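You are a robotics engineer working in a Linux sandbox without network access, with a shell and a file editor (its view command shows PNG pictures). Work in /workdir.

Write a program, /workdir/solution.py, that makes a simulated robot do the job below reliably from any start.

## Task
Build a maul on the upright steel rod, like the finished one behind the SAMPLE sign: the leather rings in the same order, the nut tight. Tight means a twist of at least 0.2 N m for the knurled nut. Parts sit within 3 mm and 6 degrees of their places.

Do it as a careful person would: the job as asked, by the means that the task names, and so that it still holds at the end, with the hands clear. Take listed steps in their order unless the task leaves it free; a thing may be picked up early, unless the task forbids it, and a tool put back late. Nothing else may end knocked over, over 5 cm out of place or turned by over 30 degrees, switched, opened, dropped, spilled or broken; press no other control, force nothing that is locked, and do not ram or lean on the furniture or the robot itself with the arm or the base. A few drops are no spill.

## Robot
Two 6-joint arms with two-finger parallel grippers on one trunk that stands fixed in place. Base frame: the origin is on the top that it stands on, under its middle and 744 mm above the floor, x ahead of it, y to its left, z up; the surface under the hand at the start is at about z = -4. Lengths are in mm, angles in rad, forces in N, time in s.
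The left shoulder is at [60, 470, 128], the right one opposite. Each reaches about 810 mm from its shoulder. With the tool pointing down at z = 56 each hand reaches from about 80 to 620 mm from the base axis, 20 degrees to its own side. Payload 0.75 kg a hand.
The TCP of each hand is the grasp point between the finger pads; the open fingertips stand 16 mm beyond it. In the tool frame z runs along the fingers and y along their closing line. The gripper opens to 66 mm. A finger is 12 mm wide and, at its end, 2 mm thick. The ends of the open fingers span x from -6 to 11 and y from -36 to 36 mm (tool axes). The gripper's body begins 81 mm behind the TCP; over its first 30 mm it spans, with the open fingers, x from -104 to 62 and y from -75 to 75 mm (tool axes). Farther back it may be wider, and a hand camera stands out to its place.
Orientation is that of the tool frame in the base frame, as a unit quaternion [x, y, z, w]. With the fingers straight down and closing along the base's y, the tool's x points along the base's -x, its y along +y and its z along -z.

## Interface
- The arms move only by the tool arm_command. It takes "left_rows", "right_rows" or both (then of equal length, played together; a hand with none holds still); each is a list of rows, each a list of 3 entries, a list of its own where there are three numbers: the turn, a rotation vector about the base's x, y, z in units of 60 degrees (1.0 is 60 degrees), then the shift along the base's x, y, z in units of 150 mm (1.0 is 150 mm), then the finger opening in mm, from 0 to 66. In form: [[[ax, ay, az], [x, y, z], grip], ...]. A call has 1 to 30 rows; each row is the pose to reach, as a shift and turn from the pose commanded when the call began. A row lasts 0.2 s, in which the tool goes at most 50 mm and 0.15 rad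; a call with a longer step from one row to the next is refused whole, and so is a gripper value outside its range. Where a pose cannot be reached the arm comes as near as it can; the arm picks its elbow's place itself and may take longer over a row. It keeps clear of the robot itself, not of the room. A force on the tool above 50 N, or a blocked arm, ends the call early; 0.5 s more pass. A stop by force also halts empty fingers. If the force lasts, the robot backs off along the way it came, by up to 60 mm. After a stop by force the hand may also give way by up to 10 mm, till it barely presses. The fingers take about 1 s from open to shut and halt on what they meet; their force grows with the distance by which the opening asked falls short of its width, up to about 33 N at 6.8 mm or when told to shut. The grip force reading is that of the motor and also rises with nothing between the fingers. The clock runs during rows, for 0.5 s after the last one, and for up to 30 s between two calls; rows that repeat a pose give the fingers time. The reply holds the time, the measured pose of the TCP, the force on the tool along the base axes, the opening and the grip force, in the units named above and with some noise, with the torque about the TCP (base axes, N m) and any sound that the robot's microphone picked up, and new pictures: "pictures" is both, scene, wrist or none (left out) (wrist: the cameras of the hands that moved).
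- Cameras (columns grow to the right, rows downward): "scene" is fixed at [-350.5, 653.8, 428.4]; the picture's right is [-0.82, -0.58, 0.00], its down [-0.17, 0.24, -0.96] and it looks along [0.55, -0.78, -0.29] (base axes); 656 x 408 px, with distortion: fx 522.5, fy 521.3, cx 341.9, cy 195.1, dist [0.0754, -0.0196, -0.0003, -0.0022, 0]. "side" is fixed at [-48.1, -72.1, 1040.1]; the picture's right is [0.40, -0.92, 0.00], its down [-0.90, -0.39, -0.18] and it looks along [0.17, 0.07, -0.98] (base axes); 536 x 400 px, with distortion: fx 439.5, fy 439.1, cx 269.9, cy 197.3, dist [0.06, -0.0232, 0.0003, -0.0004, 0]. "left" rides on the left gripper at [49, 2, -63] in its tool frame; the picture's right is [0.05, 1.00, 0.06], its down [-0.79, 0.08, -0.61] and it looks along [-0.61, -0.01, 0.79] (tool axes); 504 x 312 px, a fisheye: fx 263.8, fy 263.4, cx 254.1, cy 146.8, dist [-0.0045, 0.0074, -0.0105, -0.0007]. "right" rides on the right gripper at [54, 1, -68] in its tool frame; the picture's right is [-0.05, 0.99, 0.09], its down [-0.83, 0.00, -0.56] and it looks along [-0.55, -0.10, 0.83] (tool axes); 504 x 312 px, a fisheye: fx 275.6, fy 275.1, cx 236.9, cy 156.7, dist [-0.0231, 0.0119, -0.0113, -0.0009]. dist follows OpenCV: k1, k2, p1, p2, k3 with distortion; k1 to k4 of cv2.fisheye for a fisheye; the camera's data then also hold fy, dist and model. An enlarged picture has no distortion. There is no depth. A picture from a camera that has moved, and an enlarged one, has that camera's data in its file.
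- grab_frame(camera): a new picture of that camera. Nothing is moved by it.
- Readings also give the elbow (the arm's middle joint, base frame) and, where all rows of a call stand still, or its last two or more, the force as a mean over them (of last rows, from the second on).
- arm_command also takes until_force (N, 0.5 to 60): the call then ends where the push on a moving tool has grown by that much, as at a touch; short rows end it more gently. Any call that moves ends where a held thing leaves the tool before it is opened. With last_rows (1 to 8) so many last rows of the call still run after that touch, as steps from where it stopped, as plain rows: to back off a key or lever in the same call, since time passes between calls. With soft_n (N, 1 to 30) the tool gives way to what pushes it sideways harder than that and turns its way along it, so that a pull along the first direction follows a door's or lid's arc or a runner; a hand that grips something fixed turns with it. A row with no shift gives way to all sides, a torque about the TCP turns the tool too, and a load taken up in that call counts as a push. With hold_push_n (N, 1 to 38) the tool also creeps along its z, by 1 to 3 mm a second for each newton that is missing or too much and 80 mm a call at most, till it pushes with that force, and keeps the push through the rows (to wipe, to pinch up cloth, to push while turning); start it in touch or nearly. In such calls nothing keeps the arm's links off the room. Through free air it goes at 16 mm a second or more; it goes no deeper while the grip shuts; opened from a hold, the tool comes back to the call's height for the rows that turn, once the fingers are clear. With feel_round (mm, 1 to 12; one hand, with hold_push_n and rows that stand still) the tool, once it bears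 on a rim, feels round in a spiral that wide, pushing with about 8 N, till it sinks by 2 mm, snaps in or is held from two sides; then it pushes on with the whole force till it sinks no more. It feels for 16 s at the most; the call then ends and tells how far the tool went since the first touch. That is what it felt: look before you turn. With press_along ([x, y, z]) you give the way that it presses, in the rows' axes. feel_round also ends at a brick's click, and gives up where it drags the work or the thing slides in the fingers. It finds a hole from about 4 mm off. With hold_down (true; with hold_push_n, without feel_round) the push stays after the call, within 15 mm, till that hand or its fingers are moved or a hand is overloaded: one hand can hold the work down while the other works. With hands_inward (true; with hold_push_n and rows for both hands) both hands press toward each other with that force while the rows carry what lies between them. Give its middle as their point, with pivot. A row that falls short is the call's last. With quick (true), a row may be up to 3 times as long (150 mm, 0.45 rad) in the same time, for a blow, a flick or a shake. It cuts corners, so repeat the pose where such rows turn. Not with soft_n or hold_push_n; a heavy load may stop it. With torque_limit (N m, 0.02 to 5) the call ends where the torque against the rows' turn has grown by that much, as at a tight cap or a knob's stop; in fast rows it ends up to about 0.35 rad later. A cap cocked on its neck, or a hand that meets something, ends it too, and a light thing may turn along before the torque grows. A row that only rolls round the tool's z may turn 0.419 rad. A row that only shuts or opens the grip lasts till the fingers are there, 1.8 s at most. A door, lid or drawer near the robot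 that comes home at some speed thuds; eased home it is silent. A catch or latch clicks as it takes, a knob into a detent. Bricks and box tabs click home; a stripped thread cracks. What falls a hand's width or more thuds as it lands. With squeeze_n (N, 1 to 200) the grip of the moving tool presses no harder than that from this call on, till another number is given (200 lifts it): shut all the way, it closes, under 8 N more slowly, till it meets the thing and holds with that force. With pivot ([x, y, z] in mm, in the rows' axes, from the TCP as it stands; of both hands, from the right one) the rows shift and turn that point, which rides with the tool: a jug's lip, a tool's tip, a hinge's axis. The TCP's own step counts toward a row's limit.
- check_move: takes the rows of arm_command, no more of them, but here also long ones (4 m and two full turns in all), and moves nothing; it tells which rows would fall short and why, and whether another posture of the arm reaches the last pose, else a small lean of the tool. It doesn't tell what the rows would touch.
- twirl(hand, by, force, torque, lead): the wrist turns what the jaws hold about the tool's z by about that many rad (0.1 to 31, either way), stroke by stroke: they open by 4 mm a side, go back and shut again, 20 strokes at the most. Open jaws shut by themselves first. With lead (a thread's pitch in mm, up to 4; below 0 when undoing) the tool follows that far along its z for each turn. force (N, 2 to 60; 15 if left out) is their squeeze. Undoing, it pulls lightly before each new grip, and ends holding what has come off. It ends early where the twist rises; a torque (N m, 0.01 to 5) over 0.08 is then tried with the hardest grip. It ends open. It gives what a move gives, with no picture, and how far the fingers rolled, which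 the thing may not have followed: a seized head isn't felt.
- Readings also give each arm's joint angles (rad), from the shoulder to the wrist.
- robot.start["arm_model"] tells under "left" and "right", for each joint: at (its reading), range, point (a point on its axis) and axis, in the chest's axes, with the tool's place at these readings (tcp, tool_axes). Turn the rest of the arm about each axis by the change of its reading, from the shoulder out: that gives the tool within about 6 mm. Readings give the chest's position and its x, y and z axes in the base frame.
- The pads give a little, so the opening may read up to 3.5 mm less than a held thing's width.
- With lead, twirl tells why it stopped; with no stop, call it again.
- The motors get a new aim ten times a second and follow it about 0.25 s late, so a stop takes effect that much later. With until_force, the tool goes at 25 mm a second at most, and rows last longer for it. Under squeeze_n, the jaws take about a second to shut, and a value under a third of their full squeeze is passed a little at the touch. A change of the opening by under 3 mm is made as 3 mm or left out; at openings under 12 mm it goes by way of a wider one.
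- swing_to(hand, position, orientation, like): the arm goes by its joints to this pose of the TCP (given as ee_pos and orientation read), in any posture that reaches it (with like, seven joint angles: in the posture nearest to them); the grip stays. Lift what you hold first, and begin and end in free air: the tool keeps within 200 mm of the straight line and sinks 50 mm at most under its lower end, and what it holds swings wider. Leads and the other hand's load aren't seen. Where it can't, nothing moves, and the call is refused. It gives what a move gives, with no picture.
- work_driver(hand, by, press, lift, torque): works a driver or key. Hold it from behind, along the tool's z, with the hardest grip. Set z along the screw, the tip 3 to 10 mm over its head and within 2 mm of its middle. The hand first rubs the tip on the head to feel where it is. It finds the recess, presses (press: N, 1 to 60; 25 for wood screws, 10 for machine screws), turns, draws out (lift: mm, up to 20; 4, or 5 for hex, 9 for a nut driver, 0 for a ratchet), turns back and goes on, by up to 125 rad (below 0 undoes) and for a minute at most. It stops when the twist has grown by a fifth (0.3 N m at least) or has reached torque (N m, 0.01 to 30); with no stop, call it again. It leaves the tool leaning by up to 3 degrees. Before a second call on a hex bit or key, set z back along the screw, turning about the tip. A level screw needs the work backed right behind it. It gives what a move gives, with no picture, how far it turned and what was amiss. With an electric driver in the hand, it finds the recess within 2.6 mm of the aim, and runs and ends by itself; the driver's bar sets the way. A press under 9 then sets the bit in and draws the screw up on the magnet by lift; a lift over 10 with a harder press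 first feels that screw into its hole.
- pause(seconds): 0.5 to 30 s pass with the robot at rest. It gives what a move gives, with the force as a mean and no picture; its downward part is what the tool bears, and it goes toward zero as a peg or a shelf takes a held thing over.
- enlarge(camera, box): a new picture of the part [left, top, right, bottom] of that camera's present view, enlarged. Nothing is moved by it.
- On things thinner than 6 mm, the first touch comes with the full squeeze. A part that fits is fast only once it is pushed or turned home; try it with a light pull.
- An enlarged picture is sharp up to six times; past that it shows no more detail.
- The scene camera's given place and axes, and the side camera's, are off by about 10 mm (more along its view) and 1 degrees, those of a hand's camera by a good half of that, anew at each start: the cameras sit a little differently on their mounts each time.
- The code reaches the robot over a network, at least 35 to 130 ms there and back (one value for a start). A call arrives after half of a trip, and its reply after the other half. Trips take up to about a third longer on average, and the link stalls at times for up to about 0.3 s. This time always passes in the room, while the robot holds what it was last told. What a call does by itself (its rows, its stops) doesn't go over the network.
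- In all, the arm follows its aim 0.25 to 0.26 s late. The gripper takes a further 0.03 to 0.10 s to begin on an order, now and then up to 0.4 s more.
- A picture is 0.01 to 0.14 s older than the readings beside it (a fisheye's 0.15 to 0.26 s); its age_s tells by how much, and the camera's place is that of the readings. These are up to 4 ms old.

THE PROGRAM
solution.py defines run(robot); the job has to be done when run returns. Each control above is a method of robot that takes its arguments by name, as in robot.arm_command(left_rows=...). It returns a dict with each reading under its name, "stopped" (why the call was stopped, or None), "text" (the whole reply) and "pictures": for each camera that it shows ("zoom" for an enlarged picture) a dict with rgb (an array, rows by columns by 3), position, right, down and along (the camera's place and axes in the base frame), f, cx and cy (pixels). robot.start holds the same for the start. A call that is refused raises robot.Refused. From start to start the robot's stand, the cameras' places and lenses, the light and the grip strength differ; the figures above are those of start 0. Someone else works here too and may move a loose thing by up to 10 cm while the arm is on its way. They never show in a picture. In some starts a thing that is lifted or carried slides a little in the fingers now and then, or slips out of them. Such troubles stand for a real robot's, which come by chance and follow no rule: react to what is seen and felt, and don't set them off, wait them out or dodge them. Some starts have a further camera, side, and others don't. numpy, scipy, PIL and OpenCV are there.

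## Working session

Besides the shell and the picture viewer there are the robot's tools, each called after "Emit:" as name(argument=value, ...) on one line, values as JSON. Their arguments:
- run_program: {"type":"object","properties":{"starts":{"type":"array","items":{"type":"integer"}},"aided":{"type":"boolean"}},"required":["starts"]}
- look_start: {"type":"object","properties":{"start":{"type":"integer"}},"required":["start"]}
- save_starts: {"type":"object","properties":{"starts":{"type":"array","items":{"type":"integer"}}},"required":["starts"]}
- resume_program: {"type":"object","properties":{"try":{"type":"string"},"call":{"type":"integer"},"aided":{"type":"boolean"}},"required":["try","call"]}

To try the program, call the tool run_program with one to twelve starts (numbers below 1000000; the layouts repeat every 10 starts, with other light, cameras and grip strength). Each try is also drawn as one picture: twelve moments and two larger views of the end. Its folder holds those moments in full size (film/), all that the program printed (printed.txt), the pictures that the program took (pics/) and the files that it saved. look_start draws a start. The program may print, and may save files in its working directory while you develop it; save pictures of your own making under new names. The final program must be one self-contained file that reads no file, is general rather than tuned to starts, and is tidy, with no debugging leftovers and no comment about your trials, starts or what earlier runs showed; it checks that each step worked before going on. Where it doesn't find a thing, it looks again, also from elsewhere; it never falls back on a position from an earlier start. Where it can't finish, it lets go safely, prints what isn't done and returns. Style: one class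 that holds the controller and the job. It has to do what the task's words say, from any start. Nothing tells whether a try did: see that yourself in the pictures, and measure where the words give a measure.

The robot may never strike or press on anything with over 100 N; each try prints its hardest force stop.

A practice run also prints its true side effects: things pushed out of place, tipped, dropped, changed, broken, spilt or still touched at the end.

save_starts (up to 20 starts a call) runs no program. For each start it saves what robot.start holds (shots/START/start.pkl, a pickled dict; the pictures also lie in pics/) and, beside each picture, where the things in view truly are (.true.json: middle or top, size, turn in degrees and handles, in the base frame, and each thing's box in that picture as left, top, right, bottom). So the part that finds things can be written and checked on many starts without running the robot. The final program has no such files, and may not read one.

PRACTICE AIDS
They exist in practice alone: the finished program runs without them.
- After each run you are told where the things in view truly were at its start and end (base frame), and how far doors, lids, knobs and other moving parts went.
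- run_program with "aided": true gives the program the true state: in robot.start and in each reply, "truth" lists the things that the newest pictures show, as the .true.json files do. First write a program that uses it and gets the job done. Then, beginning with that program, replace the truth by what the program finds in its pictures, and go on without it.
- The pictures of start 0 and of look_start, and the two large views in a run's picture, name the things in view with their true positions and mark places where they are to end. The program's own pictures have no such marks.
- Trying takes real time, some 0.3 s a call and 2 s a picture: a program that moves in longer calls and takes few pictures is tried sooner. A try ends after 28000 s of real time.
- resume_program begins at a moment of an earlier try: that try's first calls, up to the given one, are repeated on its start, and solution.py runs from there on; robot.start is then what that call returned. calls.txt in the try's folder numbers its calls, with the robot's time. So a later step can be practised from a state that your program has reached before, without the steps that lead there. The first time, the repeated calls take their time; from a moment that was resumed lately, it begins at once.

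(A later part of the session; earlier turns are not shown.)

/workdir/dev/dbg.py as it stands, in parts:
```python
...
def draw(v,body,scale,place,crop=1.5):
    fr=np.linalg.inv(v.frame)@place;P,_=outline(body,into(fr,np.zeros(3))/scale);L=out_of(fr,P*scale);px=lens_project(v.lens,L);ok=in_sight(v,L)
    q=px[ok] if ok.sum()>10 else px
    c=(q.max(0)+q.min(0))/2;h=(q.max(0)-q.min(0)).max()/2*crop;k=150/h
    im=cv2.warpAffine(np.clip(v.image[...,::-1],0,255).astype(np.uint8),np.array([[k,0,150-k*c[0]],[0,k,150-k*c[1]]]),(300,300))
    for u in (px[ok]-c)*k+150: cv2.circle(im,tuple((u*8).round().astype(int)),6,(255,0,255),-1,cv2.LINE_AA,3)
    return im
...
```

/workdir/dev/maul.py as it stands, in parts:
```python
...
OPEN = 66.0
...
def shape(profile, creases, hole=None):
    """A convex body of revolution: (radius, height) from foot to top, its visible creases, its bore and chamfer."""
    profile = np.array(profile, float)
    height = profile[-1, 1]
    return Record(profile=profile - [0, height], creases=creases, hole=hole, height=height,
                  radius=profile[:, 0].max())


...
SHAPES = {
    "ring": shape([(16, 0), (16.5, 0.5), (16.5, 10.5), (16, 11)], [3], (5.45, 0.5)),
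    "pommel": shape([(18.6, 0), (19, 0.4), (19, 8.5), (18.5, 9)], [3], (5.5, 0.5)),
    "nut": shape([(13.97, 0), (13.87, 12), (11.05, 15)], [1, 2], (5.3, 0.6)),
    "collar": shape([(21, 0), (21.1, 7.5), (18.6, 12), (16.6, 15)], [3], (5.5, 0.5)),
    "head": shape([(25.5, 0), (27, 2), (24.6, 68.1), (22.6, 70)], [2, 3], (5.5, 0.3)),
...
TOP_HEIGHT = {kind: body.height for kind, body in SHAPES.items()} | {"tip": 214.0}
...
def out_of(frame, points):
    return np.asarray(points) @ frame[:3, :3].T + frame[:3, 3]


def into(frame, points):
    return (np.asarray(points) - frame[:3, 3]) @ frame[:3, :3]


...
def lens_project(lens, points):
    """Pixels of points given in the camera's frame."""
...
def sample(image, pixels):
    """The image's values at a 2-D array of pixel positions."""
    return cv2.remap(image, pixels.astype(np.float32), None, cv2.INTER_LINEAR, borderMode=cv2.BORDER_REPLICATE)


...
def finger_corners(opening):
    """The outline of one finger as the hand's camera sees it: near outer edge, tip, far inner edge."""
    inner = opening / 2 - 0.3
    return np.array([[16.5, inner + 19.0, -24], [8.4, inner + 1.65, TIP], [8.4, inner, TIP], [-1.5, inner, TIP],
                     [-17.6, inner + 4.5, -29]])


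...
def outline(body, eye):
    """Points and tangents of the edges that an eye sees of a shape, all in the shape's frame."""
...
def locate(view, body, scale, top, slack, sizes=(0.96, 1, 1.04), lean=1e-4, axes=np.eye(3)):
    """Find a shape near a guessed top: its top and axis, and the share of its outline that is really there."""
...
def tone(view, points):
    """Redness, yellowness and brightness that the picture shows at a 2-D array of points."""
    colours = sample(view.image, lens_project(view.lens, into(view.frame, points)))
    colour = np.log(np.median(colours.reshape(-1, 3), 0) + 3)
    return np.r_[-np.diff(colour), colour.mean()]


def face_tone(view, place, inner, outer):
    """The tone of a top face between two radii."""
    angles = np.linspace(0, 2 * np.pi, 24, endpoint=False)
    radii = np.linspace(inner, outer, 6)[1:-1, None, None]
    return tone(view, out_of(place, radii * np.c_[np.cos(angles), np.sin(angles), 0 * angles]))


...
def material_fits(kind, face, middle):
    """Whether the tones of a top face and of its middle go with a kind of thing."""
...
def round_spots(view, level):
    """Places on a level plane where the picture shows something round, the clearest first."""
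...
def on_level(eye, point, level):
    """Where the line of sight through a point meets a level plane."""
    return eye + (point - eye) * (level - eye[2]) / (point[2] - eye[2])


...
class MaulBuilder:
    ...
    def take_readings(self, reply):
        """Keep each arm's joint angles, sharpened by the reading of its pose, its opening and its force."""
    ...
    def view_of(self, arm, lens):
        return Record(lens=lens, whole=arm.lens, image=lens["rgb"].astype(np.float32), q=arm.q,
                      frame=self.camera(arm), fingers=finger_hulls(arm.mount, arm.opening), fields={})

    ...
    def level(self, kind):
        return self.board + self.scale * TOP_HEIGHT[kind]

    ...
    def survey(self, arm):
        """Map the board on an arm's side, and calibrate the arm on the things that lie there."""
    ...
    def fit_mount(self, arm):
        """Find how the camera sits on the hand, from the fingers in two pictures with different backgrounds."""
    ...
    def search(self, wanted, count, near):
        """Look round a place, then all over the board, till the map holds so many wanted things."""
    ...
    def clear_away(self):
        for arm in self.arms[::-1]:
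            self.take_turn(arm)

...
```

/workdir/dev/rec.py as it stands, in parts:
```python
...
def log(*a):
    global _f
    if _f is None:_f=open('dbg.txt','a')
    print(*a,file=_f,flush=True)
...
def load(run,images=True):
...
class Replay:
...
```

View /workdir/runs/022_start106/film.png

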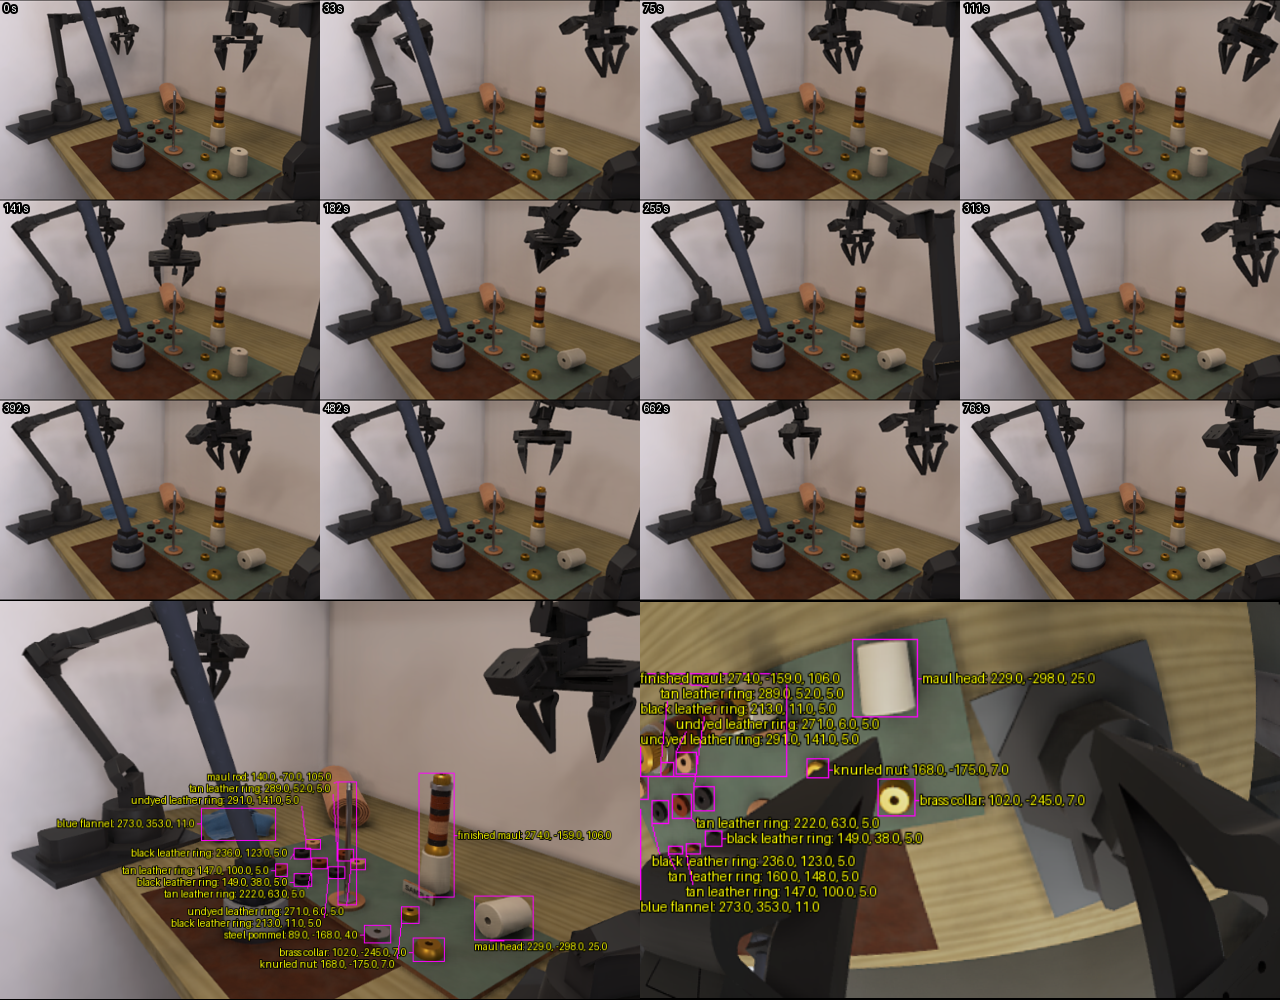

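```bash
cd /workdir && cat > /tmp/rp.py <<'EOF'
import sys,os; sys.path.insert(0,'/workdir/dev')
run=sys.argv[1]; tx=eval(sys.argv[2])
os.makedirs('/tmp/rp',exist_ok=True); os.chdir('/tmp/rp'); os.system('rm -rf ov dbg.txt')
from dbg import *
import dbg
class D(Dbg):
    def identify(s,arm,spot,doubt):
        L=[];o=maul.locate
        def l(v,b,sc,*a,**k):
            f=o(v,b,sc,*a,**k);L.append((v,b,sc,f,a[0]));return f
        maul.locate=l
        r=super().identify(arm,spot,doubt);maul.locate=o
        if np.hypot(*(spot[:2]-tx))<25:
            for v,b,sc,f,top in L:
                if f.kind in('ring','collar'):
                    eye=v.frame[:3,3]
                    print(s.robot.n,f.kind,'%.2f sc %.2f sup %.2f seen %.2f size %.3f'%(f.merit,f.score,f.support,f.seen,np.log(np.linalg.norm(f.top-eye)/np.linalg.norm(top-eye))),f.tone)
                    cv2.imwrite('ov/i%04d_%s.png'%(s.robot.n,f.kind),draw(v,b,sc,f.place,2.2))
        return r
b=D(Replay('/workdir/'+run))
try:
    b.clear_away();b.fit_mount(b.arms[0]);b.survey(b.arms[0])
except AssertionError as e: print(e)
EOF
python3 /tmp/rp.py runs/022_start101 "[326,234]" && python3 dev/mont.py 6 260 /tmp/rp/ov/i*.png
```

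```text
Traceback (most recent call last):
  File "/tmp/rp.py", line 20, in <module>
    b=D(Replay('/workdir/'+run))
               ~~~~~~~~~~~^~~~
TypeError: can only concatenate str (not "function") to str
```

View /tmp/m.png

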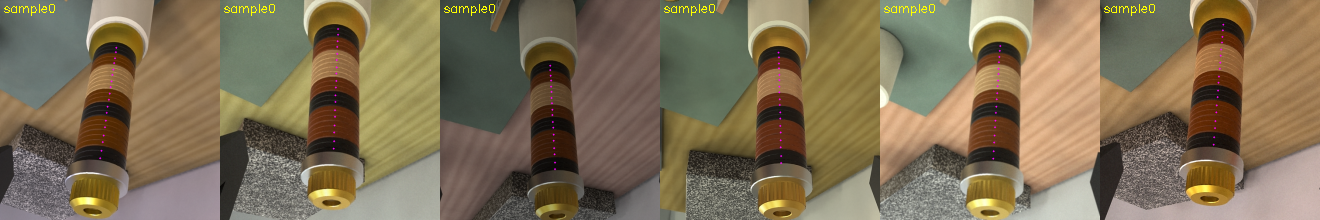

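```bash
cd /workdir && sed -i 's/^run=/RUN=/; s/+run))/+RUN))/' /tmp/rp.py && python3 /tmp/rp.py runs/022_start101 "[326,234]" && python3 dev/mont.py 6 220 /tmp/rp/ov/i*.png; nproc; free -g | head -2; du -sh runs
```

```text
11 ring 1.06 sc 0.69 sup 0.75 seen 1.00 size -0.078 [0.21 0.65 4.79]
11 collar 1.10 sc 0.53 sup 0.64 seen 1.00 size -0.053 [0.21 0.66 4.79]
27 ring 1.08 sc 0.69 sup 0.77 seen 1.00 size 0.001 [0.21 0.65 4.74]
27 collar 1.11 sc 0.57 sup 0.59 seen 1.00 size 0.023 [0.21 0.65 4.74]
46 ring 1.07 sc 0.71 sup 0.72 seen 0.80 size -0.016 [0.21 0.64 4.74]
46 collar 1.19 sc 0.56 sup 0.75 seen 0.78 size 0.026 [0.21 0.64 4.74]
(53, 'arm_command', 'enlarge')
2
               total        used        free      shared  buff/cache   available
Mem:               3           0           2           0           1           3
5.2G	runs
```

View /tmp/m.png

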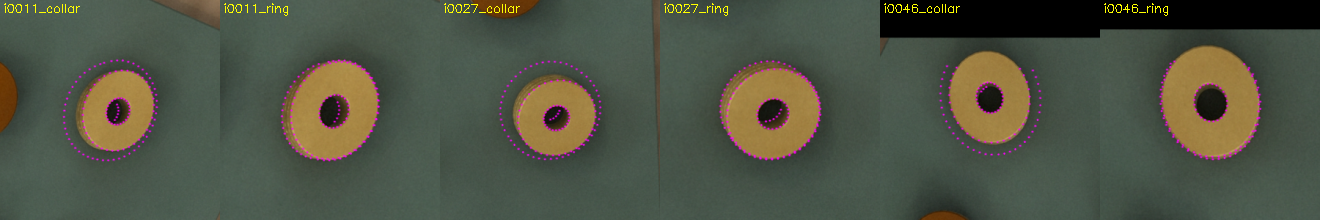

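```bash
cd /workdir && df -h . | tail -1; ls runs | tr '\n' ' '; ls dev; cat > dev/mkset.py <<'EOF'
"""labelled zoom views of all spots in the surveys of recorded runs"""
import sys,os,re; sys.path.insert(0,'/workdir/dev')
os.makedirs('/tmp/rp',exist_ok=True); os.chdir('/tmp/rp')
from dbg import *
import maul
os.makedirs('/tmp/set',exist_ok=True)
for R in sys.argv[1:]:
    R='/workdir/'+R
    txt=open(R+'/dbg.txt').read()
    n=int(re.search(r'\[(\d+) \d+\] STEP read_sample',txt).group(1))
    b=pickle.load(open(R+'/state_%d.pkl'%n,'rb'))
    calls=load(R,False)
    if '101' in R:
        for t in b.things:
            if t.kind=='collar' and t.xy[1]>100: t.kind='ring'
    out=[];i=0
    def img(p): p=dict(p);p['rgb']=cv2.imread(p['file'])[...,::-1].copy();return p
    for c in calls[:n+14]:
        MaulBuilder.take_readings(b,c['reply'])
        if c['name']=='grab_frame' and calls[c['n']+1]['name']=='enlarge' and c['n']<n:
            arm=b.arms[c['args']['camera']=='right']
            whole=b.view_of(arm,img(c['reply']['pictures'][arm.name]))
            zs=[];k=c['n']+1
            while calls[k]['name']=='enlarge': zs.append(calls[k]);k+=1
            boxes=np.array([z['args']['box'] for z in zs],float)
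            for spot in round_spots(whole,b.level('ring')):
                h,w=arm.lens['rgb'].shape[:2];local=into(whole.frame,spot);half=np.clip(arm.lens['f']*65/np.linalg.norm(local),36,130)
                mid=np.clip(lens_project(arm.lens,local),half,[w-half,h-half])
                d=np.linalg.norm((boxes[:,:2]+boxes[:,2:])/2-mid,axis=1)
                if d.min()>12: continue
                z=zs[d.argmin()];eye=whole.frame[:3,3]
                lab=[(np.hypot(*(on_level(eye,spot,b.level(t.kind))[:2]-t.xy)),j,t.kind) for j,t in enumerate(b.things)]
                dd,j,kind=min(lab)
                out.append(dict(n=z['n'],arm=arm.name,lens=z['reply']['pictures']['zoom'],whole=c['reply']['pictures'][arm.name],frame=whole.frame,fingers=whole.fingers,spot=spot,kind=kind if dd<13 else None,j=j,mount=arm.mount))
    pickle.dump(dict(items=out,board=b.board,scale=b.scale,things=b.things),open('/tmp/set/'+R.split('start')[1]+'.pkl','wb'))
    print(R,len(out),sum(o['kind'] is not None for o in out),len(b.things),flush=True)
EOF
time python3 dev/mkset.py runs/020_* runs/021_* runs/022_*
```

```text
/dev/vda        252G  7.8G   74G  10% /
002_start0 003_start0 004_start2 004_start3 004_start6 004_start7 004_start9 005_start0 006_start0 006_start3 006_start6 006_start9 007_start0 007_start3 008_start0 009_start21 009_start24 009_start25 009_start27 009_start28 009_start30 010_start0 011_start9 012_start9 013_start9 014_start9 015_start9 016_start9 017_start9 018_start9 019_start9 020_start43 020_start46 021_start50 021_start51 021_start52 021_start54 021_start55 021_start57 022_start100 022_start101 022_start102 022_start103 022_start104 022_start105 022_start106 022_start107 022_start108 022_start109 022_start114 022_start118 __pycache__
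an1.py
cmd.py.txt
cmd2.py
core.py
dbg.py
ed.py
fing.py
ident.py
kin.py
kin2.py
lag.py
lib.py
maul.py
maul_v1.bak
maul_v21.py.txt
mont.py
pnp.py
rec.py
ringres.py
shp.py
stat.py.txt
stop.py
truth.py
/workdir/runs/020_start43 433 233 14
/workdir/runs/020_start46 214 130 14
/workdir/runs/021_start50 212 117 14
/workdir/runs/021_start51 218 115 14
/workdir/runs/021_start52 219 131 14
/workdir/runs/021_start54 212 123 14
/workdir/runs/021_start55 214 118 14
/workdir/runs/021_start57 211 116 14
/workdir/runs/022_start100 214 117 14
/workdir/runs/022_start101 199 115 14
/workdir/runs/022_start102 226 129 14
/workdir/runs/022_start103 202 111 14
/workdir/runs/022_start104 220 124 14
/workdir/runs/022_start105 212 121 14
/workdir/runs/022_start106 219 125 14
/workdir/runs/022_start107 210 112 14
/workdir/runs/022_start108 229 137 14
/workdir/runs/022_start109 216 132 14
/workdir/runs/022_start114 216 123 14
/workdir/runs/022_start118 214 128 14
real	2m25.929s
user	2m20.491s
sys	0m1.410s
```

```bash
cd /workdir && cat > dev/feat.py <<'EOF'
import sys,os,pickle,glob; sys.path.insert(0,'/workdir/dev')
from maul import *
from multiprocessing import Pool
cv2.setNumThreads(1)
def img(p): p=dict(p);p['rgb']=cv2.imread(p['file'])[...,::-1].copy();return p
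def mkview(o,key='lens'):
    l=img(o[key]);return Record(lens=l,whole=img(o['whole']),image=l['rgb'].astype(np.float32),frame=o['frame'],fingers=o['fingers'],fields={})
def tones(c):
    c=np.log(c+3);return np.concatenate([-np.diff(c,axis=-1),c.mean(-1,keepdims=True)],-1)
def job(f):
    D=pickle.load(open(f,'rb'));sc=D['scale'];out=[]
    for o in D['items']:
        v=mkview(o);eye=v.frame[:3,3];r=dict(run=os.path.basename(f)[:-4],n=o['n'],kind=o['kind'],j=o['j'],arm=o['arm'],h={})
        w=mkview(o,'whole');cs=finger_corners(OPEN);p=np.array([[(a*cs[0]+b*cs[2]+(1-a-b)*cs[4])*[1,s,1] for a in(.2,.3,.4) for b in(.2,.3,.4)] for s in(1,-1)])
        r['finger']=tone(w,out_of(w.frame@np.linalg.inv(o['mount']),p))
        doubt=.16
        for kind in("stand","head","collar","ring","pommel","nut"):
            body=SHAPES[kind];top=on_level(eye,o['spot'],D['board']+sc*TOP_HEIGHT[kind])
            f_=locate(v,body,sc,top,9,np.arange(1.04-doubt,.97+doubt,.04),doubt/3);outer=sc*body.profile[-1,0]
            fr=np.linalg.inv(v.frame)@f_.place;P,_=outline(body,into(fr,np.zeros(3))/sc);px=lens_project(v.lens,out_of(fr,P*sc))
            hull=cv2.convexHull(px.astype(np.float32))[:,0];c=(hull.max(0)+hull.min(0))/2
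            band=tones(sample(v.image,c+(hull-c)*np.array([.92,1.1,1.3])[:,None,None]))
            r['h'][kind]=dict(score=f_.score,sup=f_.support,seen=f_.seen,off=np.log(np.linalg.norm(f_.top-eye)/np.linalg.norm(top-eye)),face=face_tone(v,f_.place,.55*outer,outer),mid=face_tone(v,f_.place,.2*outer,.45*outer),band=band,size=f_.size)
        out.append(r)
    return out
if __name__=='__main__':
    with Pool(2) as p: R=sum(p.map(job,sorted(glob.glob('/tmp/set/*.pkl')),1),[])
    pickle.dump(R,open('/tmp/feat.pkl','wb'));print(len(R))
EOF
export OMP_NUM_THREADS=1 OPENBLAS_NUM_THREADS=1; time python3 dev/feat.py
```

```text
4510
real	5m2.295s
user	9m19.116s
sys	0m4.580s
```

```bash
cd /workdir && python3 -c "import matplotlib; print(matplotlib.__version__)"; cat > /tmp/a.py <<'EOF'
import sys,pickle; sys.path.insert(0,'/workdir/dev')
from maul import *
np.set_printoptions(precision=2,suppress=True,linewidth=200)
R=pickle.load(open('/tmp/feat.pkl','rb'));K=("stand","head","collar","ring","pommel","nut")
for tk in K+(None,):
    S=[r for r in R if r['kind']==tk and (tk is None or r['h'][tk]['seen']>.7)]
    print('TRUE',tk,len(S))
    for k in K:
        H=[r['h'][k] for r in S if r['h'][k]['seen']>.7 and abs(r['h'][k]['off'])<.16]
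        if not H: continue
        g=np.array([h['score']+.5*h['sup'] for h in H])
        print('   as %-7s n %4d geo'%(k,len(H)),np.percentile(g,[0,2,10,50,90,98,100]),'off',np.percentile([h['off'] for h in H],[2,50,98]))
EOF
python3 /tmp/a.py
```

```text
TRUE stand 225
   as stand   n  225 geo [0.58 0.86 0.98 1.12 1.16 1.18 1.19] off [-0.08  0.    0.01]
   as head    n  225 geo [0.37 0.41 0.48 0.59 0.67 0.7  0.76] off [-0.15 -0.12  0.14]
   as collar  n  225 geo [0.27 0.32 0.37 0.45 0.52 0.55 0.59] off [-0.12  0.06  0.14]
   as ring    n  225 geo [0.37 0.4  0.43 0.47 0.53 0.55 0.61] off [-0.07  0.06  0.09]
   as pommel  n  162 geo [0.36 0.39 0.43 0.48 0.53 0.56 0.58] off [-0.12  0.15  0.16]
   as nut     n  220 geo [0.27 0.28 0.3  0.36 0.42 0.47 0.56] off [-0.13  0.1   0.16]
TRUE head 117
   as stand   n  115 geo [0.89 0.91 0.94 1.05 1.12 1.2  1.31] off [0.04 0.07 0.15]
   as head    n  117 geo [1.04 1.07 1.09 1.15 1.18 1.2  1.21] off [-0.    0.    0.01]
   as collar  n   91 geo [0.31 0.32 0.35 0.4  0.5  0.53 0.62] off [-0.16 -0.13  0.  ]
   as ring    n  117 geo [0.25 0.25 0.26 0.31 0.39 0.43 0.44] off [-0.14 -0.1  -0.03]
   as pommel  n  116 geo [0.25 0.26 0.28 0.31 0.42 0.44 0.51] off [-0.14  0.03  0.1 ]
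   as nut     n  101 geo [0.16 0.17 0.18 0.23 0.33 0.35 0.41] off [-0.14  0.12  0.16]
TRUE collar 158
   as stand   n  153 geo [0.38 0.43 0.52 0.66 0.78 0.84 0.9 ] off [0.1  0.13 0.16]
   as head    n  153 geo [0.31 0.37 0.45 0.59 0.75 0.88 0.9 ] off [-0.    0.13  0.15]
   as collar  n  158 geo [0.65 0.76 0.87 1.12 1.19 1.23 1.24] off [-0.    0.    0.03]
   as ring    n  158 geo [0.42 0.61 0.82 0.99 1.05 1.14 1.15] off [-0.05 -0.04  0.07]
   as pommel  n  157 geo [0.46 0.61 0.78 0.91 0.98 1.03 1.05] off [-0.13  0.1   0.14]
   as nut     n  148 geo [0.39 0.41 0.44 0.49 0.57 0.65 0.68] off [-0.15 -0.12 -0.02]
TRUE ring 1653
   as stand   n 1615 geo [0.18 0.32 0.38 0.5  0.64 0.7  0.77] off [0.07 0.13 0.15]
   as head    n 1511 geo [0.22 0.29 0.35 0.47 0.62 0.72 0.79] off [0.03 0.13 0.16]
   as collar  n 1649 geo [0.45 0.71 0.78 0.87 0.95 0.99 1.03] off [0.01 0.03 0.05]
   as ring    n 1653 geo [0.48 0.91 1.01 1.1  1.16 1.19 1.24] off [-0.02  0.    0.01]
   as pommel  n 1651 geo [0.41 0.83 0.9  0.98 1.04 1.07 1.13] off [0.09 0.13 0.14]
   as nut     n 1515 geo [0.33 0.52 0.56 0.63 0.71 0.74 0.81] off [-0.16 -0.14 -0.03]
TRUE pommel 187
   as stand   n  179 geo [0.4  0.43 0.47 0.58 0.73 0.8  0.86] off [0.1  0.13 0.15]
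   as head    n  177 geo [0.26 0.35 0.39 0.52 0.68 0.77 0.82] off [-0.05  0.13  0.16]
   as collar  n  187 geo [0.6  0.65 0.74 0.81 0.87 0.91 0.93] off [-0.11 -0.1  -0.05]
   as ring    n  187 geo [0.61 0.68 0.81 0.88 0.94 0.97 1.01] off [-0.14 -0.12 -0.1 ]
   as pommel  n  187 geo [0.64 0.73 0.94 0.98 1.03 1.04 1.05] off [-0.01  0.    0.01]
   as nut     n  186 geo [0.3  0.32 0.34 0.4  0.48 0.51 0.54] off [-0.14 -0.1   0.08]
TRUE nut 169
   as stand   n  161 geo [0.14 0.23 0.34 0.43 0.57 0.63 0.65] off [-0.06  0.13  0.15]
   as head    n  141 geo [0.2  0.26 0.34 0.45 0.59 0.67 0.77] off [0.04 0.14 0.16]
   as collar  n  106 geo [0.5  0.52 0.61 0.69 0.78 0.83 0.85] off [-0.02  0.13  0.16]
   as ring    n  169 geo [0.63 0.67 0.74 0.88 1.   1.04 1.09] off [0.06 0.14 0.15]
   as pommel  n  161 geo [0.38 0.48 0.53 0.67 0.8  0.85 0.87] off [-0.06  0.09  0.16]
   as nut     n  169 geo [0.87 0.95 1.08 1.12 1.17 1.19 1.24] off [-0.    0.01  0.01]
TRUE None 1953
   as stand   n 1727 geo [0.05 0.18 0.28 0.52 0.77 0.87 1.1 ] off [-0.13  0.11  0.15]
   as head    n 1814 geo [0.08 0.18 0.25 0.4  0.61 0.81 0.91] off [-0.13  0.06  0.15]
   as collar  n 1883 geo [0.11 0.21 0.26 0.38 0.51 0.61 0.91] off [-0.14  0.    0.15]
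   as ring    n 1896 geo [0.12 0.23 0.29 0.39 0.51 0.66 1.13] off [-0.13  0.01  0.15]
   as pommel  n 1876 geo [0.14 0.23 0.29 0.4  0.53 0.63 1.03] off [-0.14  0.    0.15]
   as nut     n 1905 geo [0.1  0.21 0.25 0.36 0.49 0.59 1.12] off [-0.14 -0.01  0.15]Traceback (most recent call last):
  File "<string>", line 1, in <module>
    import matplotlib; print(matplotlib.__version__)
    ^^^^^^^^^^^^^^^^^
ModuleNotFoundError: No module named 'matplotlib'
```

```bash
cd /workdir && cat > /tmp/a.py <<'EOF'
import sys,pickle,collections; sys.path.insert(0,'/workdir/dev')
from maul import *
np.set_printoptions(precision=2,suppress=True,linewidth=200)
R=pickle.load(open('/tmp/feat.pkl','rb'));K=("stand","head","collar","ring","pommel","nut")
def cls(r,f,thr):
    m=[(f(k,h),k) for k,h in r['h'].items() if h['seen']>.7]+[(thr,None)]
    return max(m,key=lambda x:x[0])[1]
def show(name,f,thr,v=0):
    C=collections.Counter((r['kind'],cls(r,f,thr)) for r in R)
    print(name,'ok',sum(n for (a,b),n in C.items() if a==b and a),{k:n for k,n in C.items() if k[0]!=k[1]})
    if v:
      for r in R:
        c=cls(r,f,thr)
        if c and c!=r['kind']: print('  ',r['run'],r['n'],r['kind'],'->',c,[(k,'%.2f %.2f %.2f %.3f'%(h['score'],h['sup'],h['seen'],h['off'])) for k,h in r['h'].items() if k in(c,r['kind'])])
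show('old',lambda k,h:h['score']+.5*h['sup']+(.25 if material_fits(k,h['face'],h['mid']) else -.2*(k=='stand'))-9*(abs(h['off'])>.16),1.15)
for w in (0,1,2,3):
    show('geo %s'%w,lambda k,h:h['score']+.5*h['sup']-w*abs(h['off']),.88,w==2)
for b in(-.02,.02): show('bias',lambda k,h:h['score']+.5*h['sup']-2*abs(h['off']+b),.88)
EOF
python3 /tmp/a.py
```

```text
old ok 2394 {('collar', None): 26, ('pommel', None): 14, ('head', None): 4, ('stand', None): 15, ('ring', None): 69, (None, 'ring'): 26, ('nut', None): 13, ('ring', 'collar'): 16, (None, 'nut'): 6, (None, 'stand'): 5, ('nut', 'ring'): 3, ('collar', 'ring'): 3}
geo 0 ok 2387 {('ring', 'pommel'): 45, ('collar', None): 18, ('pommel', None): 12, ('head', None): 4, ('pommel', 'ring'): 3, ('stand', None): 15, ('ring', None): 49, (None, 'ring'): 27, ('collar', 'ring'): 12, ('collar', 'pommel'): 1, (None, 'stand'): 26, (None, 'head'): 6, (None, 'nut'): 7, ('nut', None): 6, ('head', 'stand'): 5}
geo 1 ok 2427 {('collar', None): 18, ('pommel', None): 13, ('head', None): 4, ('stand', None): 21, ('ring', None): 54, (None, 'ring'): 26, ('collar', 'ring'): 11, ('ring', 'pommel'): 2, (None, 'stand'): 7, (None, 'head'): 4, (None, 'nut'): 5, ('nut', None): 6, ('head', 'stand'): 1}
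geo 2 ok 2415 {('collar', None): 18, ('pommel', None): 14, ('head', None): 4, ('stand', None): 24, ('ring', None): 65, (None, 'ring'): 26, ('collar', 'ring'): 11, (None, 'nut'): 4, (None, 'stand'): 3, ('nut', None): 6}
   100 198 None -> ring [('ring', '0.71 0.81 1.00 0.018')]
   100 218 None -> ring [('ring', '0.68 0.88 1.00 0.021')]
   101 9 collar -> ring [('collar', '0.56 0.60 1.00 0.021'), ('ring', '0.71 0.76 1.00 -0.002')]
   101 28 collar -> ring [('collar', '0.56 0.59 1.00 0.027'), ('ring', '0.69 0.79 1.00 -0.002')]
   101 43 collar -> ring [('collar', '0.55 0.64 1.00 0.021'), ('ring', '0.66 0.78 1.00 -0.001')]
   101 62 collar -> ring [('collar', '0.59 0.54 1.00 0.026'), ('ring', '0.70 0.89 1.00 0.002')]
   101 79 collar -> ring [('collar', '0.60 0.63 1.00 0.025'), ('ring', '0.71 0.86 1.00 -0.005')]
   101 95 collar -> ring [('collar', '0.53 0.65 1.00 0.031'), ('ring', '0.69 0.90 1.00 -0.000')]
   101 127 collar -> ring [('collar', '0.62 0.62 1.00 0.022'), ('ring', '0.67 0.69 1.00 0.004')]
   101 145 collar -> ring [('collar', '0.60 0.56 1.00 0.025'), ('ring', '0.71 0.76 1.00 0.006')]
   101 165 collar -> ring [('collar', '0.63 0.68 1.00 0.026'), ('ring', '0.66 0.88 1.00 -0.002')]
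   101 178 collar -> ring [('collar', '0.55 0.65 1.00 0.024'), ('ring', '0.68 0.89 1.00 -0.001')]
   101 188 None -> ring [('ring', '0.68 0.87 1.00 0.023')]
   101 187 None -> ring [('ring', '0.67 0.85 1.00 0.026')]
   101 197 collar -> ring [('collar', '0.61 0.58 1.00 0.030'), ('ring', '0.70 0.87 1.00 0.001')]
   102 214 None -> ring [('ring', '0.65 0.85 1.00 0.017')]
   103 97 None -> nut [('nut', '0.66 0.85 1.00 0.035')]
   103 120 None -> stand [('stand', '0.63 0.95 1.00 0.028')]
   103 208 None -> ring [('ring', '0.57 0.90 1.00 0.024')]
   105 236 None -> ring [('ring', '0.72 0.80 1.00 0.020')]
   106 174 None -> stand [('stand', '0.74 0.51 1.00 0.034')]
   106 221 None -> ring [('ring', '0.71 0.80 1.00 0.025')]
   107 195 None -> ring [('ring', '0.70 0.84 1.00 0.023')]
   107 213 None -> ring [('ring', '0.71 0.78 1.00 0.022')]
   108 204 None -> ring [('ring', '0.69 0.90 1.00 0.021')]
   108 226 None -> ring [('ring', '0.70 0.79 1.00 0.021')]
   109 222 None -> ring [('ring', '0.70 0.72 1.00 0.026')]
   114 234 None -> stand [('stand', '0.57 0.97 1.00 -0.024')]
   118 89 None -> nut [('nut', '0.54 0.91 1.00 0.034')]
   118 194 None -> ring [('ring', '0.65 0.86 1.00 0.017')]
   43 194 None -> ring [('ring', '0.73 0.73 1.00 0.033')]
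   43 207 None -> ring [('ring', '0.56 0.91 1.00 0.026')]
   46 195 None -> ring [('ring', '0.69 0.89 1.00 0.020')]
   46 188 None -> ring [('ring', '0.69 0.78 1.00 0.020')]
   50 202 None -> ring [('ring', '0.74 0.78 1.00 0.024')]
   51 200 None -> ring [('ring', '0.74 0.76 1.00 0.026')]
   51 201 None -> ring [('ring', '0.65 0.83 1.00 0.026')]
   52 99 None -> nut [('nut', '0.67 0.88 1.00 0.030')]
   52 230 None -> ring [('ring', '0.65 0.86 1.00 0.019')]
   54 210 None -> ring [('ring', '0.58 0.78 1.00 0.030')]
   55 95 None -> nut [('nut', '0.63 0.92 1.00 0.026')]
   55 200 None -> ring [('ring', '0.71 0.80 1.00 0.022')]
   55 236 None -> ring [('ring', '0.69 0.76 1.00 0.029')]
   57 190 None -> ring [('ring', '0.55 0.82 1.00 0.032')]
geo 3 ok 2404 {('collar', None): 18, ('pommel', None): 14, ('head', None): 4, ('stand', None): 25, ('ring', None): 75, (None, 'ring'): 24, ('collar', 'ring'): 11, (None, 'nut'): 4, (None, 'stand'): 3, ('nut', None): 6}
bias ok 2384 {('collar', None): 18, ('pommel', None): 19, ('head', None): 4, ('stand', None): 25, ('ring', None): 80, (None, 'ring'): 26, ('nut', None): 7, ('collar', 'ring'): 11, (None, 'nut'): 6, (None, 'stand'): 6, ('ring', 'collar'): 8, ('head', 'stand'): 1}
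bias ok 2411 {('collar', None): 19, ('pommel', None): 19, ('head', None): 4, ('stand', None): 23, ('ring', None): 61, (None, 'ring'): 24, ('nut', None): 8, ('collar', 'ring'): 12, (None, 'head'): 6, (None, 'nut'): 4, (None, 'stand'): 3}
```

```bash
cd /workdir && cat dev/truth.py | head -30; ls shots | head -30 | tr '\n' ' '; cat > dev/lab.py <<'EOF'
import json,glob,numpy as np
def layout(start):
    T={}
    for s in(start%10,start%10+10):
        for f in glob.glob('/workdir/shots/%d/**/*.true.json'%s,recursive=True):
            d=json.load(open(f));d=d if isinstance(d,list) else d.get('things',d)
            for t in d:
                if 'leather ring' in t['name'] and 'centre' in t: T[tuple(np.round(np.array(t['centre'][:2])/4))]=(t['name'].split()[0],np.array(t['centre'][:2]))
    return list(T.values())
def colour(start,xy):
    d,c=min((np.linalg.norm(p-xy[:2]),c) for c,p in layout(start));return c if d<16 else None
EOF
cat > /tmp/a.py <<'EOF'
import sys,pickle,collections; sys.path.insert(0,'/workdir/dev')
from maul import *
from lab import *
np.set_printoptions(precision=2,suppress=True,linewidth=200,floatmode='fixed',sign=' ')
R=pickle.load(open('/tmp/feat.pkl','rb'))
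for rn in sorted({r['run'] for r in R},key=int):
    D=pickle.load(open('/tmp/set/%s.pkl'%rn,'rb'));col=[colour(int(rn),t.xy) for t in D['things']]
    for arm in('left','right'):
        S=[r for r in R if r['run']==rn and r['arm']==arm]
        f=np.array([r['finger'] for r in S])
        S=[r for r in S if r['kind'] and col[r['j']] and r['h']['ring']['seen']>.7 and r['h']['ring']['score']>.5]
        g=np.array([np.median(r['h']['ring']['band'][2],0) for r in S])
        print('%3s'%rn,arm[0],'f',np.median(f,0),f.std(0)[:2],'g',np.median(g,0),*[c[0]+str(np.median([r['h']['ring']['face'] for r in S if col[r['j']]==c] or [[0,0,0]],0)) for c in('black','tan','undyed')])
EOF
python3 /tmp/a.py
```

```text
import pickle,json,numpy as np,cv2,glob
def truth(i):
    T={}
    for f in glob.glob(f'/workdir/shots/{i}/pics/*.true.json'):
        for t in json.load(open(f))['things']:
            T[(t['name'],tuple(t.get('centre',t.get('top',[0]))))]=t
    return list(T.values())
def start(i): return pickle.load(open(f'/workdir/shots/{i}/start.pkl','rb'))
if __name__=='__main__':
  for i in range(2,20):
    T=truth(i)
    print('==',i, [t for t in T if 'size' not in t][:1] if i==2 else [t['name'] for t in T if 'size' not in t])
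    T=[t for t in T if 'size' in t]
    r=[t for t in T if 'ring' in t['name']]
    print('  rings',r[0]['size'][1:],' '.join(f"{t['name'][0]}({t['centre'][0]:.0f},{t['centre'][1]:.0f})"+('T' if t['tilt'] else '') for t in r))
    print('  ',' | '.join(f"{t['name'].split()[-1]} {[int(x) for x in t['centre'][:2]]} {[int(x) for x in t['size'][1:]]}"+(f" z{t['foot_top_z'][0]} yaw{t['yaw']}" if 'rod' in t['name'] else '')+(f" TILT{t['tilt']}" if t['tilt'] else '') for t in sorted(T,key=lambda t:t['name']) if 'ring' not in t['name']).replace(', ',','))
0 1 10 11 12 13 14 15 16 17 18 19 2 3 4 5 6 7 8 9  43 l f [ 0.09  0.06  3.40] [ 0.02  0.03] g [-0.14  0.18  4.45] b[ 0.06  0.09  3.83] t[ 0.68  0.64  4.16] u[ 0.28  0.45  4.96]
 43 r f [ 0.10 -0.01  3.52] [ 0.03  0.02] g [-0.09  0.18  4.49] b[ 0.12  0.09  3.77] t[ 0.78  0.77  4.08] u[ 0.33  0.47  4.98]
 46 l f [ 0.05  0.01  3.59] [ 0.03  0.02] g [-0.19  0.11  4.49] b[-0.03  0.05  3.93] t[ 0.45  0.73  4.22] u[ 0.14  0.45  4.97]
 46 r f [ 0.04  0.07  3.56] [ 0.02  0.01] g [-0.15  0.13  4.43] b[ 0.04  0.08  3.73] t[ 0.53  0.99  3.99] u[ 0.18  0.47  4.89]
 50 l f [ 0.03  0.04  3.46] [ 0.02  0.03] g [-0.09  0.04  4.66] b[ 0.10 -0.01  3.93] t[ 0.56  0.85  4.25] u[ 0.23  0.40  5.09]
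 50 r f [ 0.01 -0.01  3.37] [ 0.02  0.04] g [-0.07  0.03  4.63] b[ 0.12 -0.03  3.91] t[ 0.61  1.00  4.13] u[ 0.25  0.41  5.02]
 51 l f [ 0.01  0.13  3.64] [ 0.01  0.03] g [-0.11  0.17  4.69] b[ 0.05  0.09  4.08] t[ 0.60  0.53  4.38] u[ 0.21  0.39  5.15]
 51 r f [ 0.04  0.03  3.57] [ 0.04  0.03] g [-0.13  0.16  4.78] b[ 0.05  0.07  4.06] t[ 0.62  0.58  4.46] u[ 0.19  0.38  5.22]
 52 l f [ 0.10  0.05  3.20] [ 0.02  0.02] g [-0.12  0.12  4.20] b[ 0.04  0.05  3.62] t[ 0.60  0.63  3.89] u[ 0.21  0.36  4.67]
 52 r f [ 0.07  0.08  3.53] [ 0.01  0.01] g [-0.08  0.13  4.43] b[ 0.10  0.07  3.75] t[ 0.62  0.59  4.11] u[ 0.24  0.37  4.87]
 54 l f [ 0.07  0.12  3.56] [ 0.02  0.01] g [-0.12  0.20  4.53] b[ 0.07  0.12  3.82] t[ 0.60  0.39  4.34] u[ 0.22  0.37  5.05]
 54 r f [ 0.13  0.13  3.65] [ 0.02  0.02] g [-0.12  0.22  4.58] b[ 0.07  0.13  3.91] t[ 0.64  0.48  4.36] u[ 0.22  0.39  5.09]
 55 l f [-0.01  0.02  3.54] [ 0.02  0.01] g [-0.14  0.14  4.77] b[ 0.02  0.07  4.11] t[ 0.53  0.58  4.45] u[ 0.13  0.35  5.22]
 55 r f [ 0.01 -0.07  3.51] [ 0.01  0.03] g [-0.13  0.14  4.71] b[ 0.04  0.06  3.95] t[ 0.55  0.60  4.39] u[ 0.14  0.36  5.21]
 57 l f [ 0.09  0.19  3.47] [ 0.02  0.04] g [-0.05  0.15  4.52] b[ 0.16  0.08  3.82] t[ 0.71  0.83  4.15] u[ 0.32  0.46  5.04]
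 57 r f [ 0.11  0.14  3.42] [ 0.01  0.01] g [-0.04  0.14  4.57] b[ 0.17  0.07  3.86] t[ 0.73  0.88  4.08] u[ 0.33  0.46  5.05]
100 l f [ 0.05  0.06  3.41] [ 0.02  0.02] g [-0.03  0.19  4.48] b[ 0.14  0.08  3.86] t[ 0.72  0.39  4.27] u[ 0.34  0.34  5.03]
100 r f [ 0.08  0.02  3.46] [ 0.02  0.01] g [-0.02  0.21  4.47] b[ 0.15  0.11  3.76] t[ 0.75  0.45  4.23] u[ 0.35  0.36  4.98]
101 l f [-0.03  0.12  3.59] [ 0.01  0.02] g [-0.17  0.13  4.39] b[ 0.03  0.08  3.82] t[ 0.59  1.54  3.81] u[ 0.21  0.64  4.77]
101 r f [-0.03 -0.07  3.59] [ 0.01  0.02] g [-0.21  0.13  4.33] b[-0.00  0.07  3.61] t[ 0.56  1.50  3.76] u[ 0.17  0.63  4.73]
102 l f [ 0.18  0.06  3.60] [ 0.04  0.01] g [-0.09  0.15  4.66] b[ 0.08  0.10  4.14] t[ 0.62  1.01  4.21] u[ 0.24  0.51  5.10]
102 r f [-0.00  0.00  3.69] [ 0.03  0.02] g [-0.14  0.13  4.71] b[ 0.03  0.07  4.10] t[ 0.56  0.95  4.30] u[ 0.19  0.48  5.17]
103 l f [ 0.14  0.13  3.74] [ 0.01  0.01] g [ 0.00  0.14  4.33] b[ 0.19  0.03  3.81] t[ 0.82  0.17  4.24] u[ 0.42  0.24  4.86]
103 r f [ 0.24  0.05  3.70] [ 0.01  0.01] g [ 0.05  0.17  4.25] b[ 0.25  0.06  3.56] t[ 0.92  0.24  4.03] u[ 0.47  0.26  4.84]
104 l f [ 0.00  0.08  3.44] [ 0.02  0.03] g [-0.08  0.11  4.67] b[ 0.09  0.01  4.04] t[ 0.64  0.26  4.51] u[ 0.29  0.26  5.19]
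104 r f [ 0.03 -0.00  3.57] [ 0.01  0.01] g [-0.09  0.08  4.58] b[ 0.10 -0.03  3.86] t[ 0.70  0.29  4.36] u[ 0.29  0.23  5.12]
105 l f [-0.02  0.03  3.68] [ 0.02  0.02] g [-0.20  0.21  4.67] b[ 0.02  0.09  4.08] t[ 0.72  0.70  4.34] u[ 0.16  0.47  5.11]
105 r f [ 0.10  0.18  3.71] [ 0.01  0.02] g [-0.08  0.29  4.66] b[ 0.16  0.19  3.94] t[ 0.86  0.85  4.29] u[ 0.27  0.55  5.12]
106 l f [ 0.17  0.13  3.21] [ 0.03  0.03] g [-0.00  0.21  4.28] b[ 0.23  0.09  3.62] t[ 0.92  0.53  4.01] u[ 0.46  0.44  4.76]
106 r f [ 0.00  0.04  3.38] [ 0.03  0.04] g [-0.11  0.16  4.22] b[ 0.11  0.01  3.53] t[ 0.84  0.53  3.92] u[ 0.36  0.39  4.69]
107 l f [ 0.09  0.19  3.39] [ 0.01  0.02] g [-0.07  0.21  4.46] b[ 0.12  0.16  3.72] t[ 0.65  0.86  4.09] u[ 0.27  0.54  4.94]
107 r f [ 0.10  0.06  3.80] [ 0.02  0.03] g [-0.12  0.16  4.86] b[ 0.07  0.10  4.14] t[ 0.62  0.91  4.38] u[ 0.19  0.48  5.26]
108 l f [ 0.07  0.14  3.35] [ 0.02  0.03] g [-0.12  0.14  4.31] b[ 0.06  0.03  3.77] t[ 0.61  0.36  4.15] u[ 0.26  0.33  4.86]
108 r f [ 0.07  0.13  3.68] [ 0.03  0.02] g [-0.06  0.19  4.44] b[ 0.14  0.09  3.75] t[ 0.74  0.57  4.15] u[ 0.31  0.40  4.91]
109 l f [ 0.22  0.04  3.46] [ 0.02  0.02] g [ 0.01  0.16  4.43] b[ 0.16  0.11  3.70] t[ 0.60  0.59  4.15] u[ 0.26  0.36  4.96]
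109 r f [ 0.02  0.10  3.62] [ 0.01  0.02] g [-0.06  0.13  4.46] b[ 0.08  0.07  3.76] t[ 0.53  0.56  4.17] u[ 0.20  0.33  4.99]
114 l f [ 0.08  0.06  3.52] [ 0.02  0.01] g [-0.04  0.11  4.53] b[ 0.17  0.03  3.84] t[ 0.75  0.72  4.25] u[ 0.34  0.45  4.98]
114 r f [-0.04 -0.01  3.58] [ 0.01  0.02] g [-0.08  0.07  4.53] b[ 0.13 -0.01  3.85] t[ 0.77  0.95  4.07] u[ 0.31  0.42  4.98]
118 l f [ 0.07  0.05  3.44] [ 0.01  0.02] g [-0.03  0.04  4.51] b[ 0.12  0.00  3.87] t[ 0.53  0.47  4.32] u[ 0.26  0.31  5.01]
118 r f [ 0.02  0.01  3.36] [ 0.02  0.02] g [-0.03  0.05  4.49] b[ 0.13  0.00  3.75] t[ 0.56  0.64  4.14] u[ 0.26  0.32  5.00]
```

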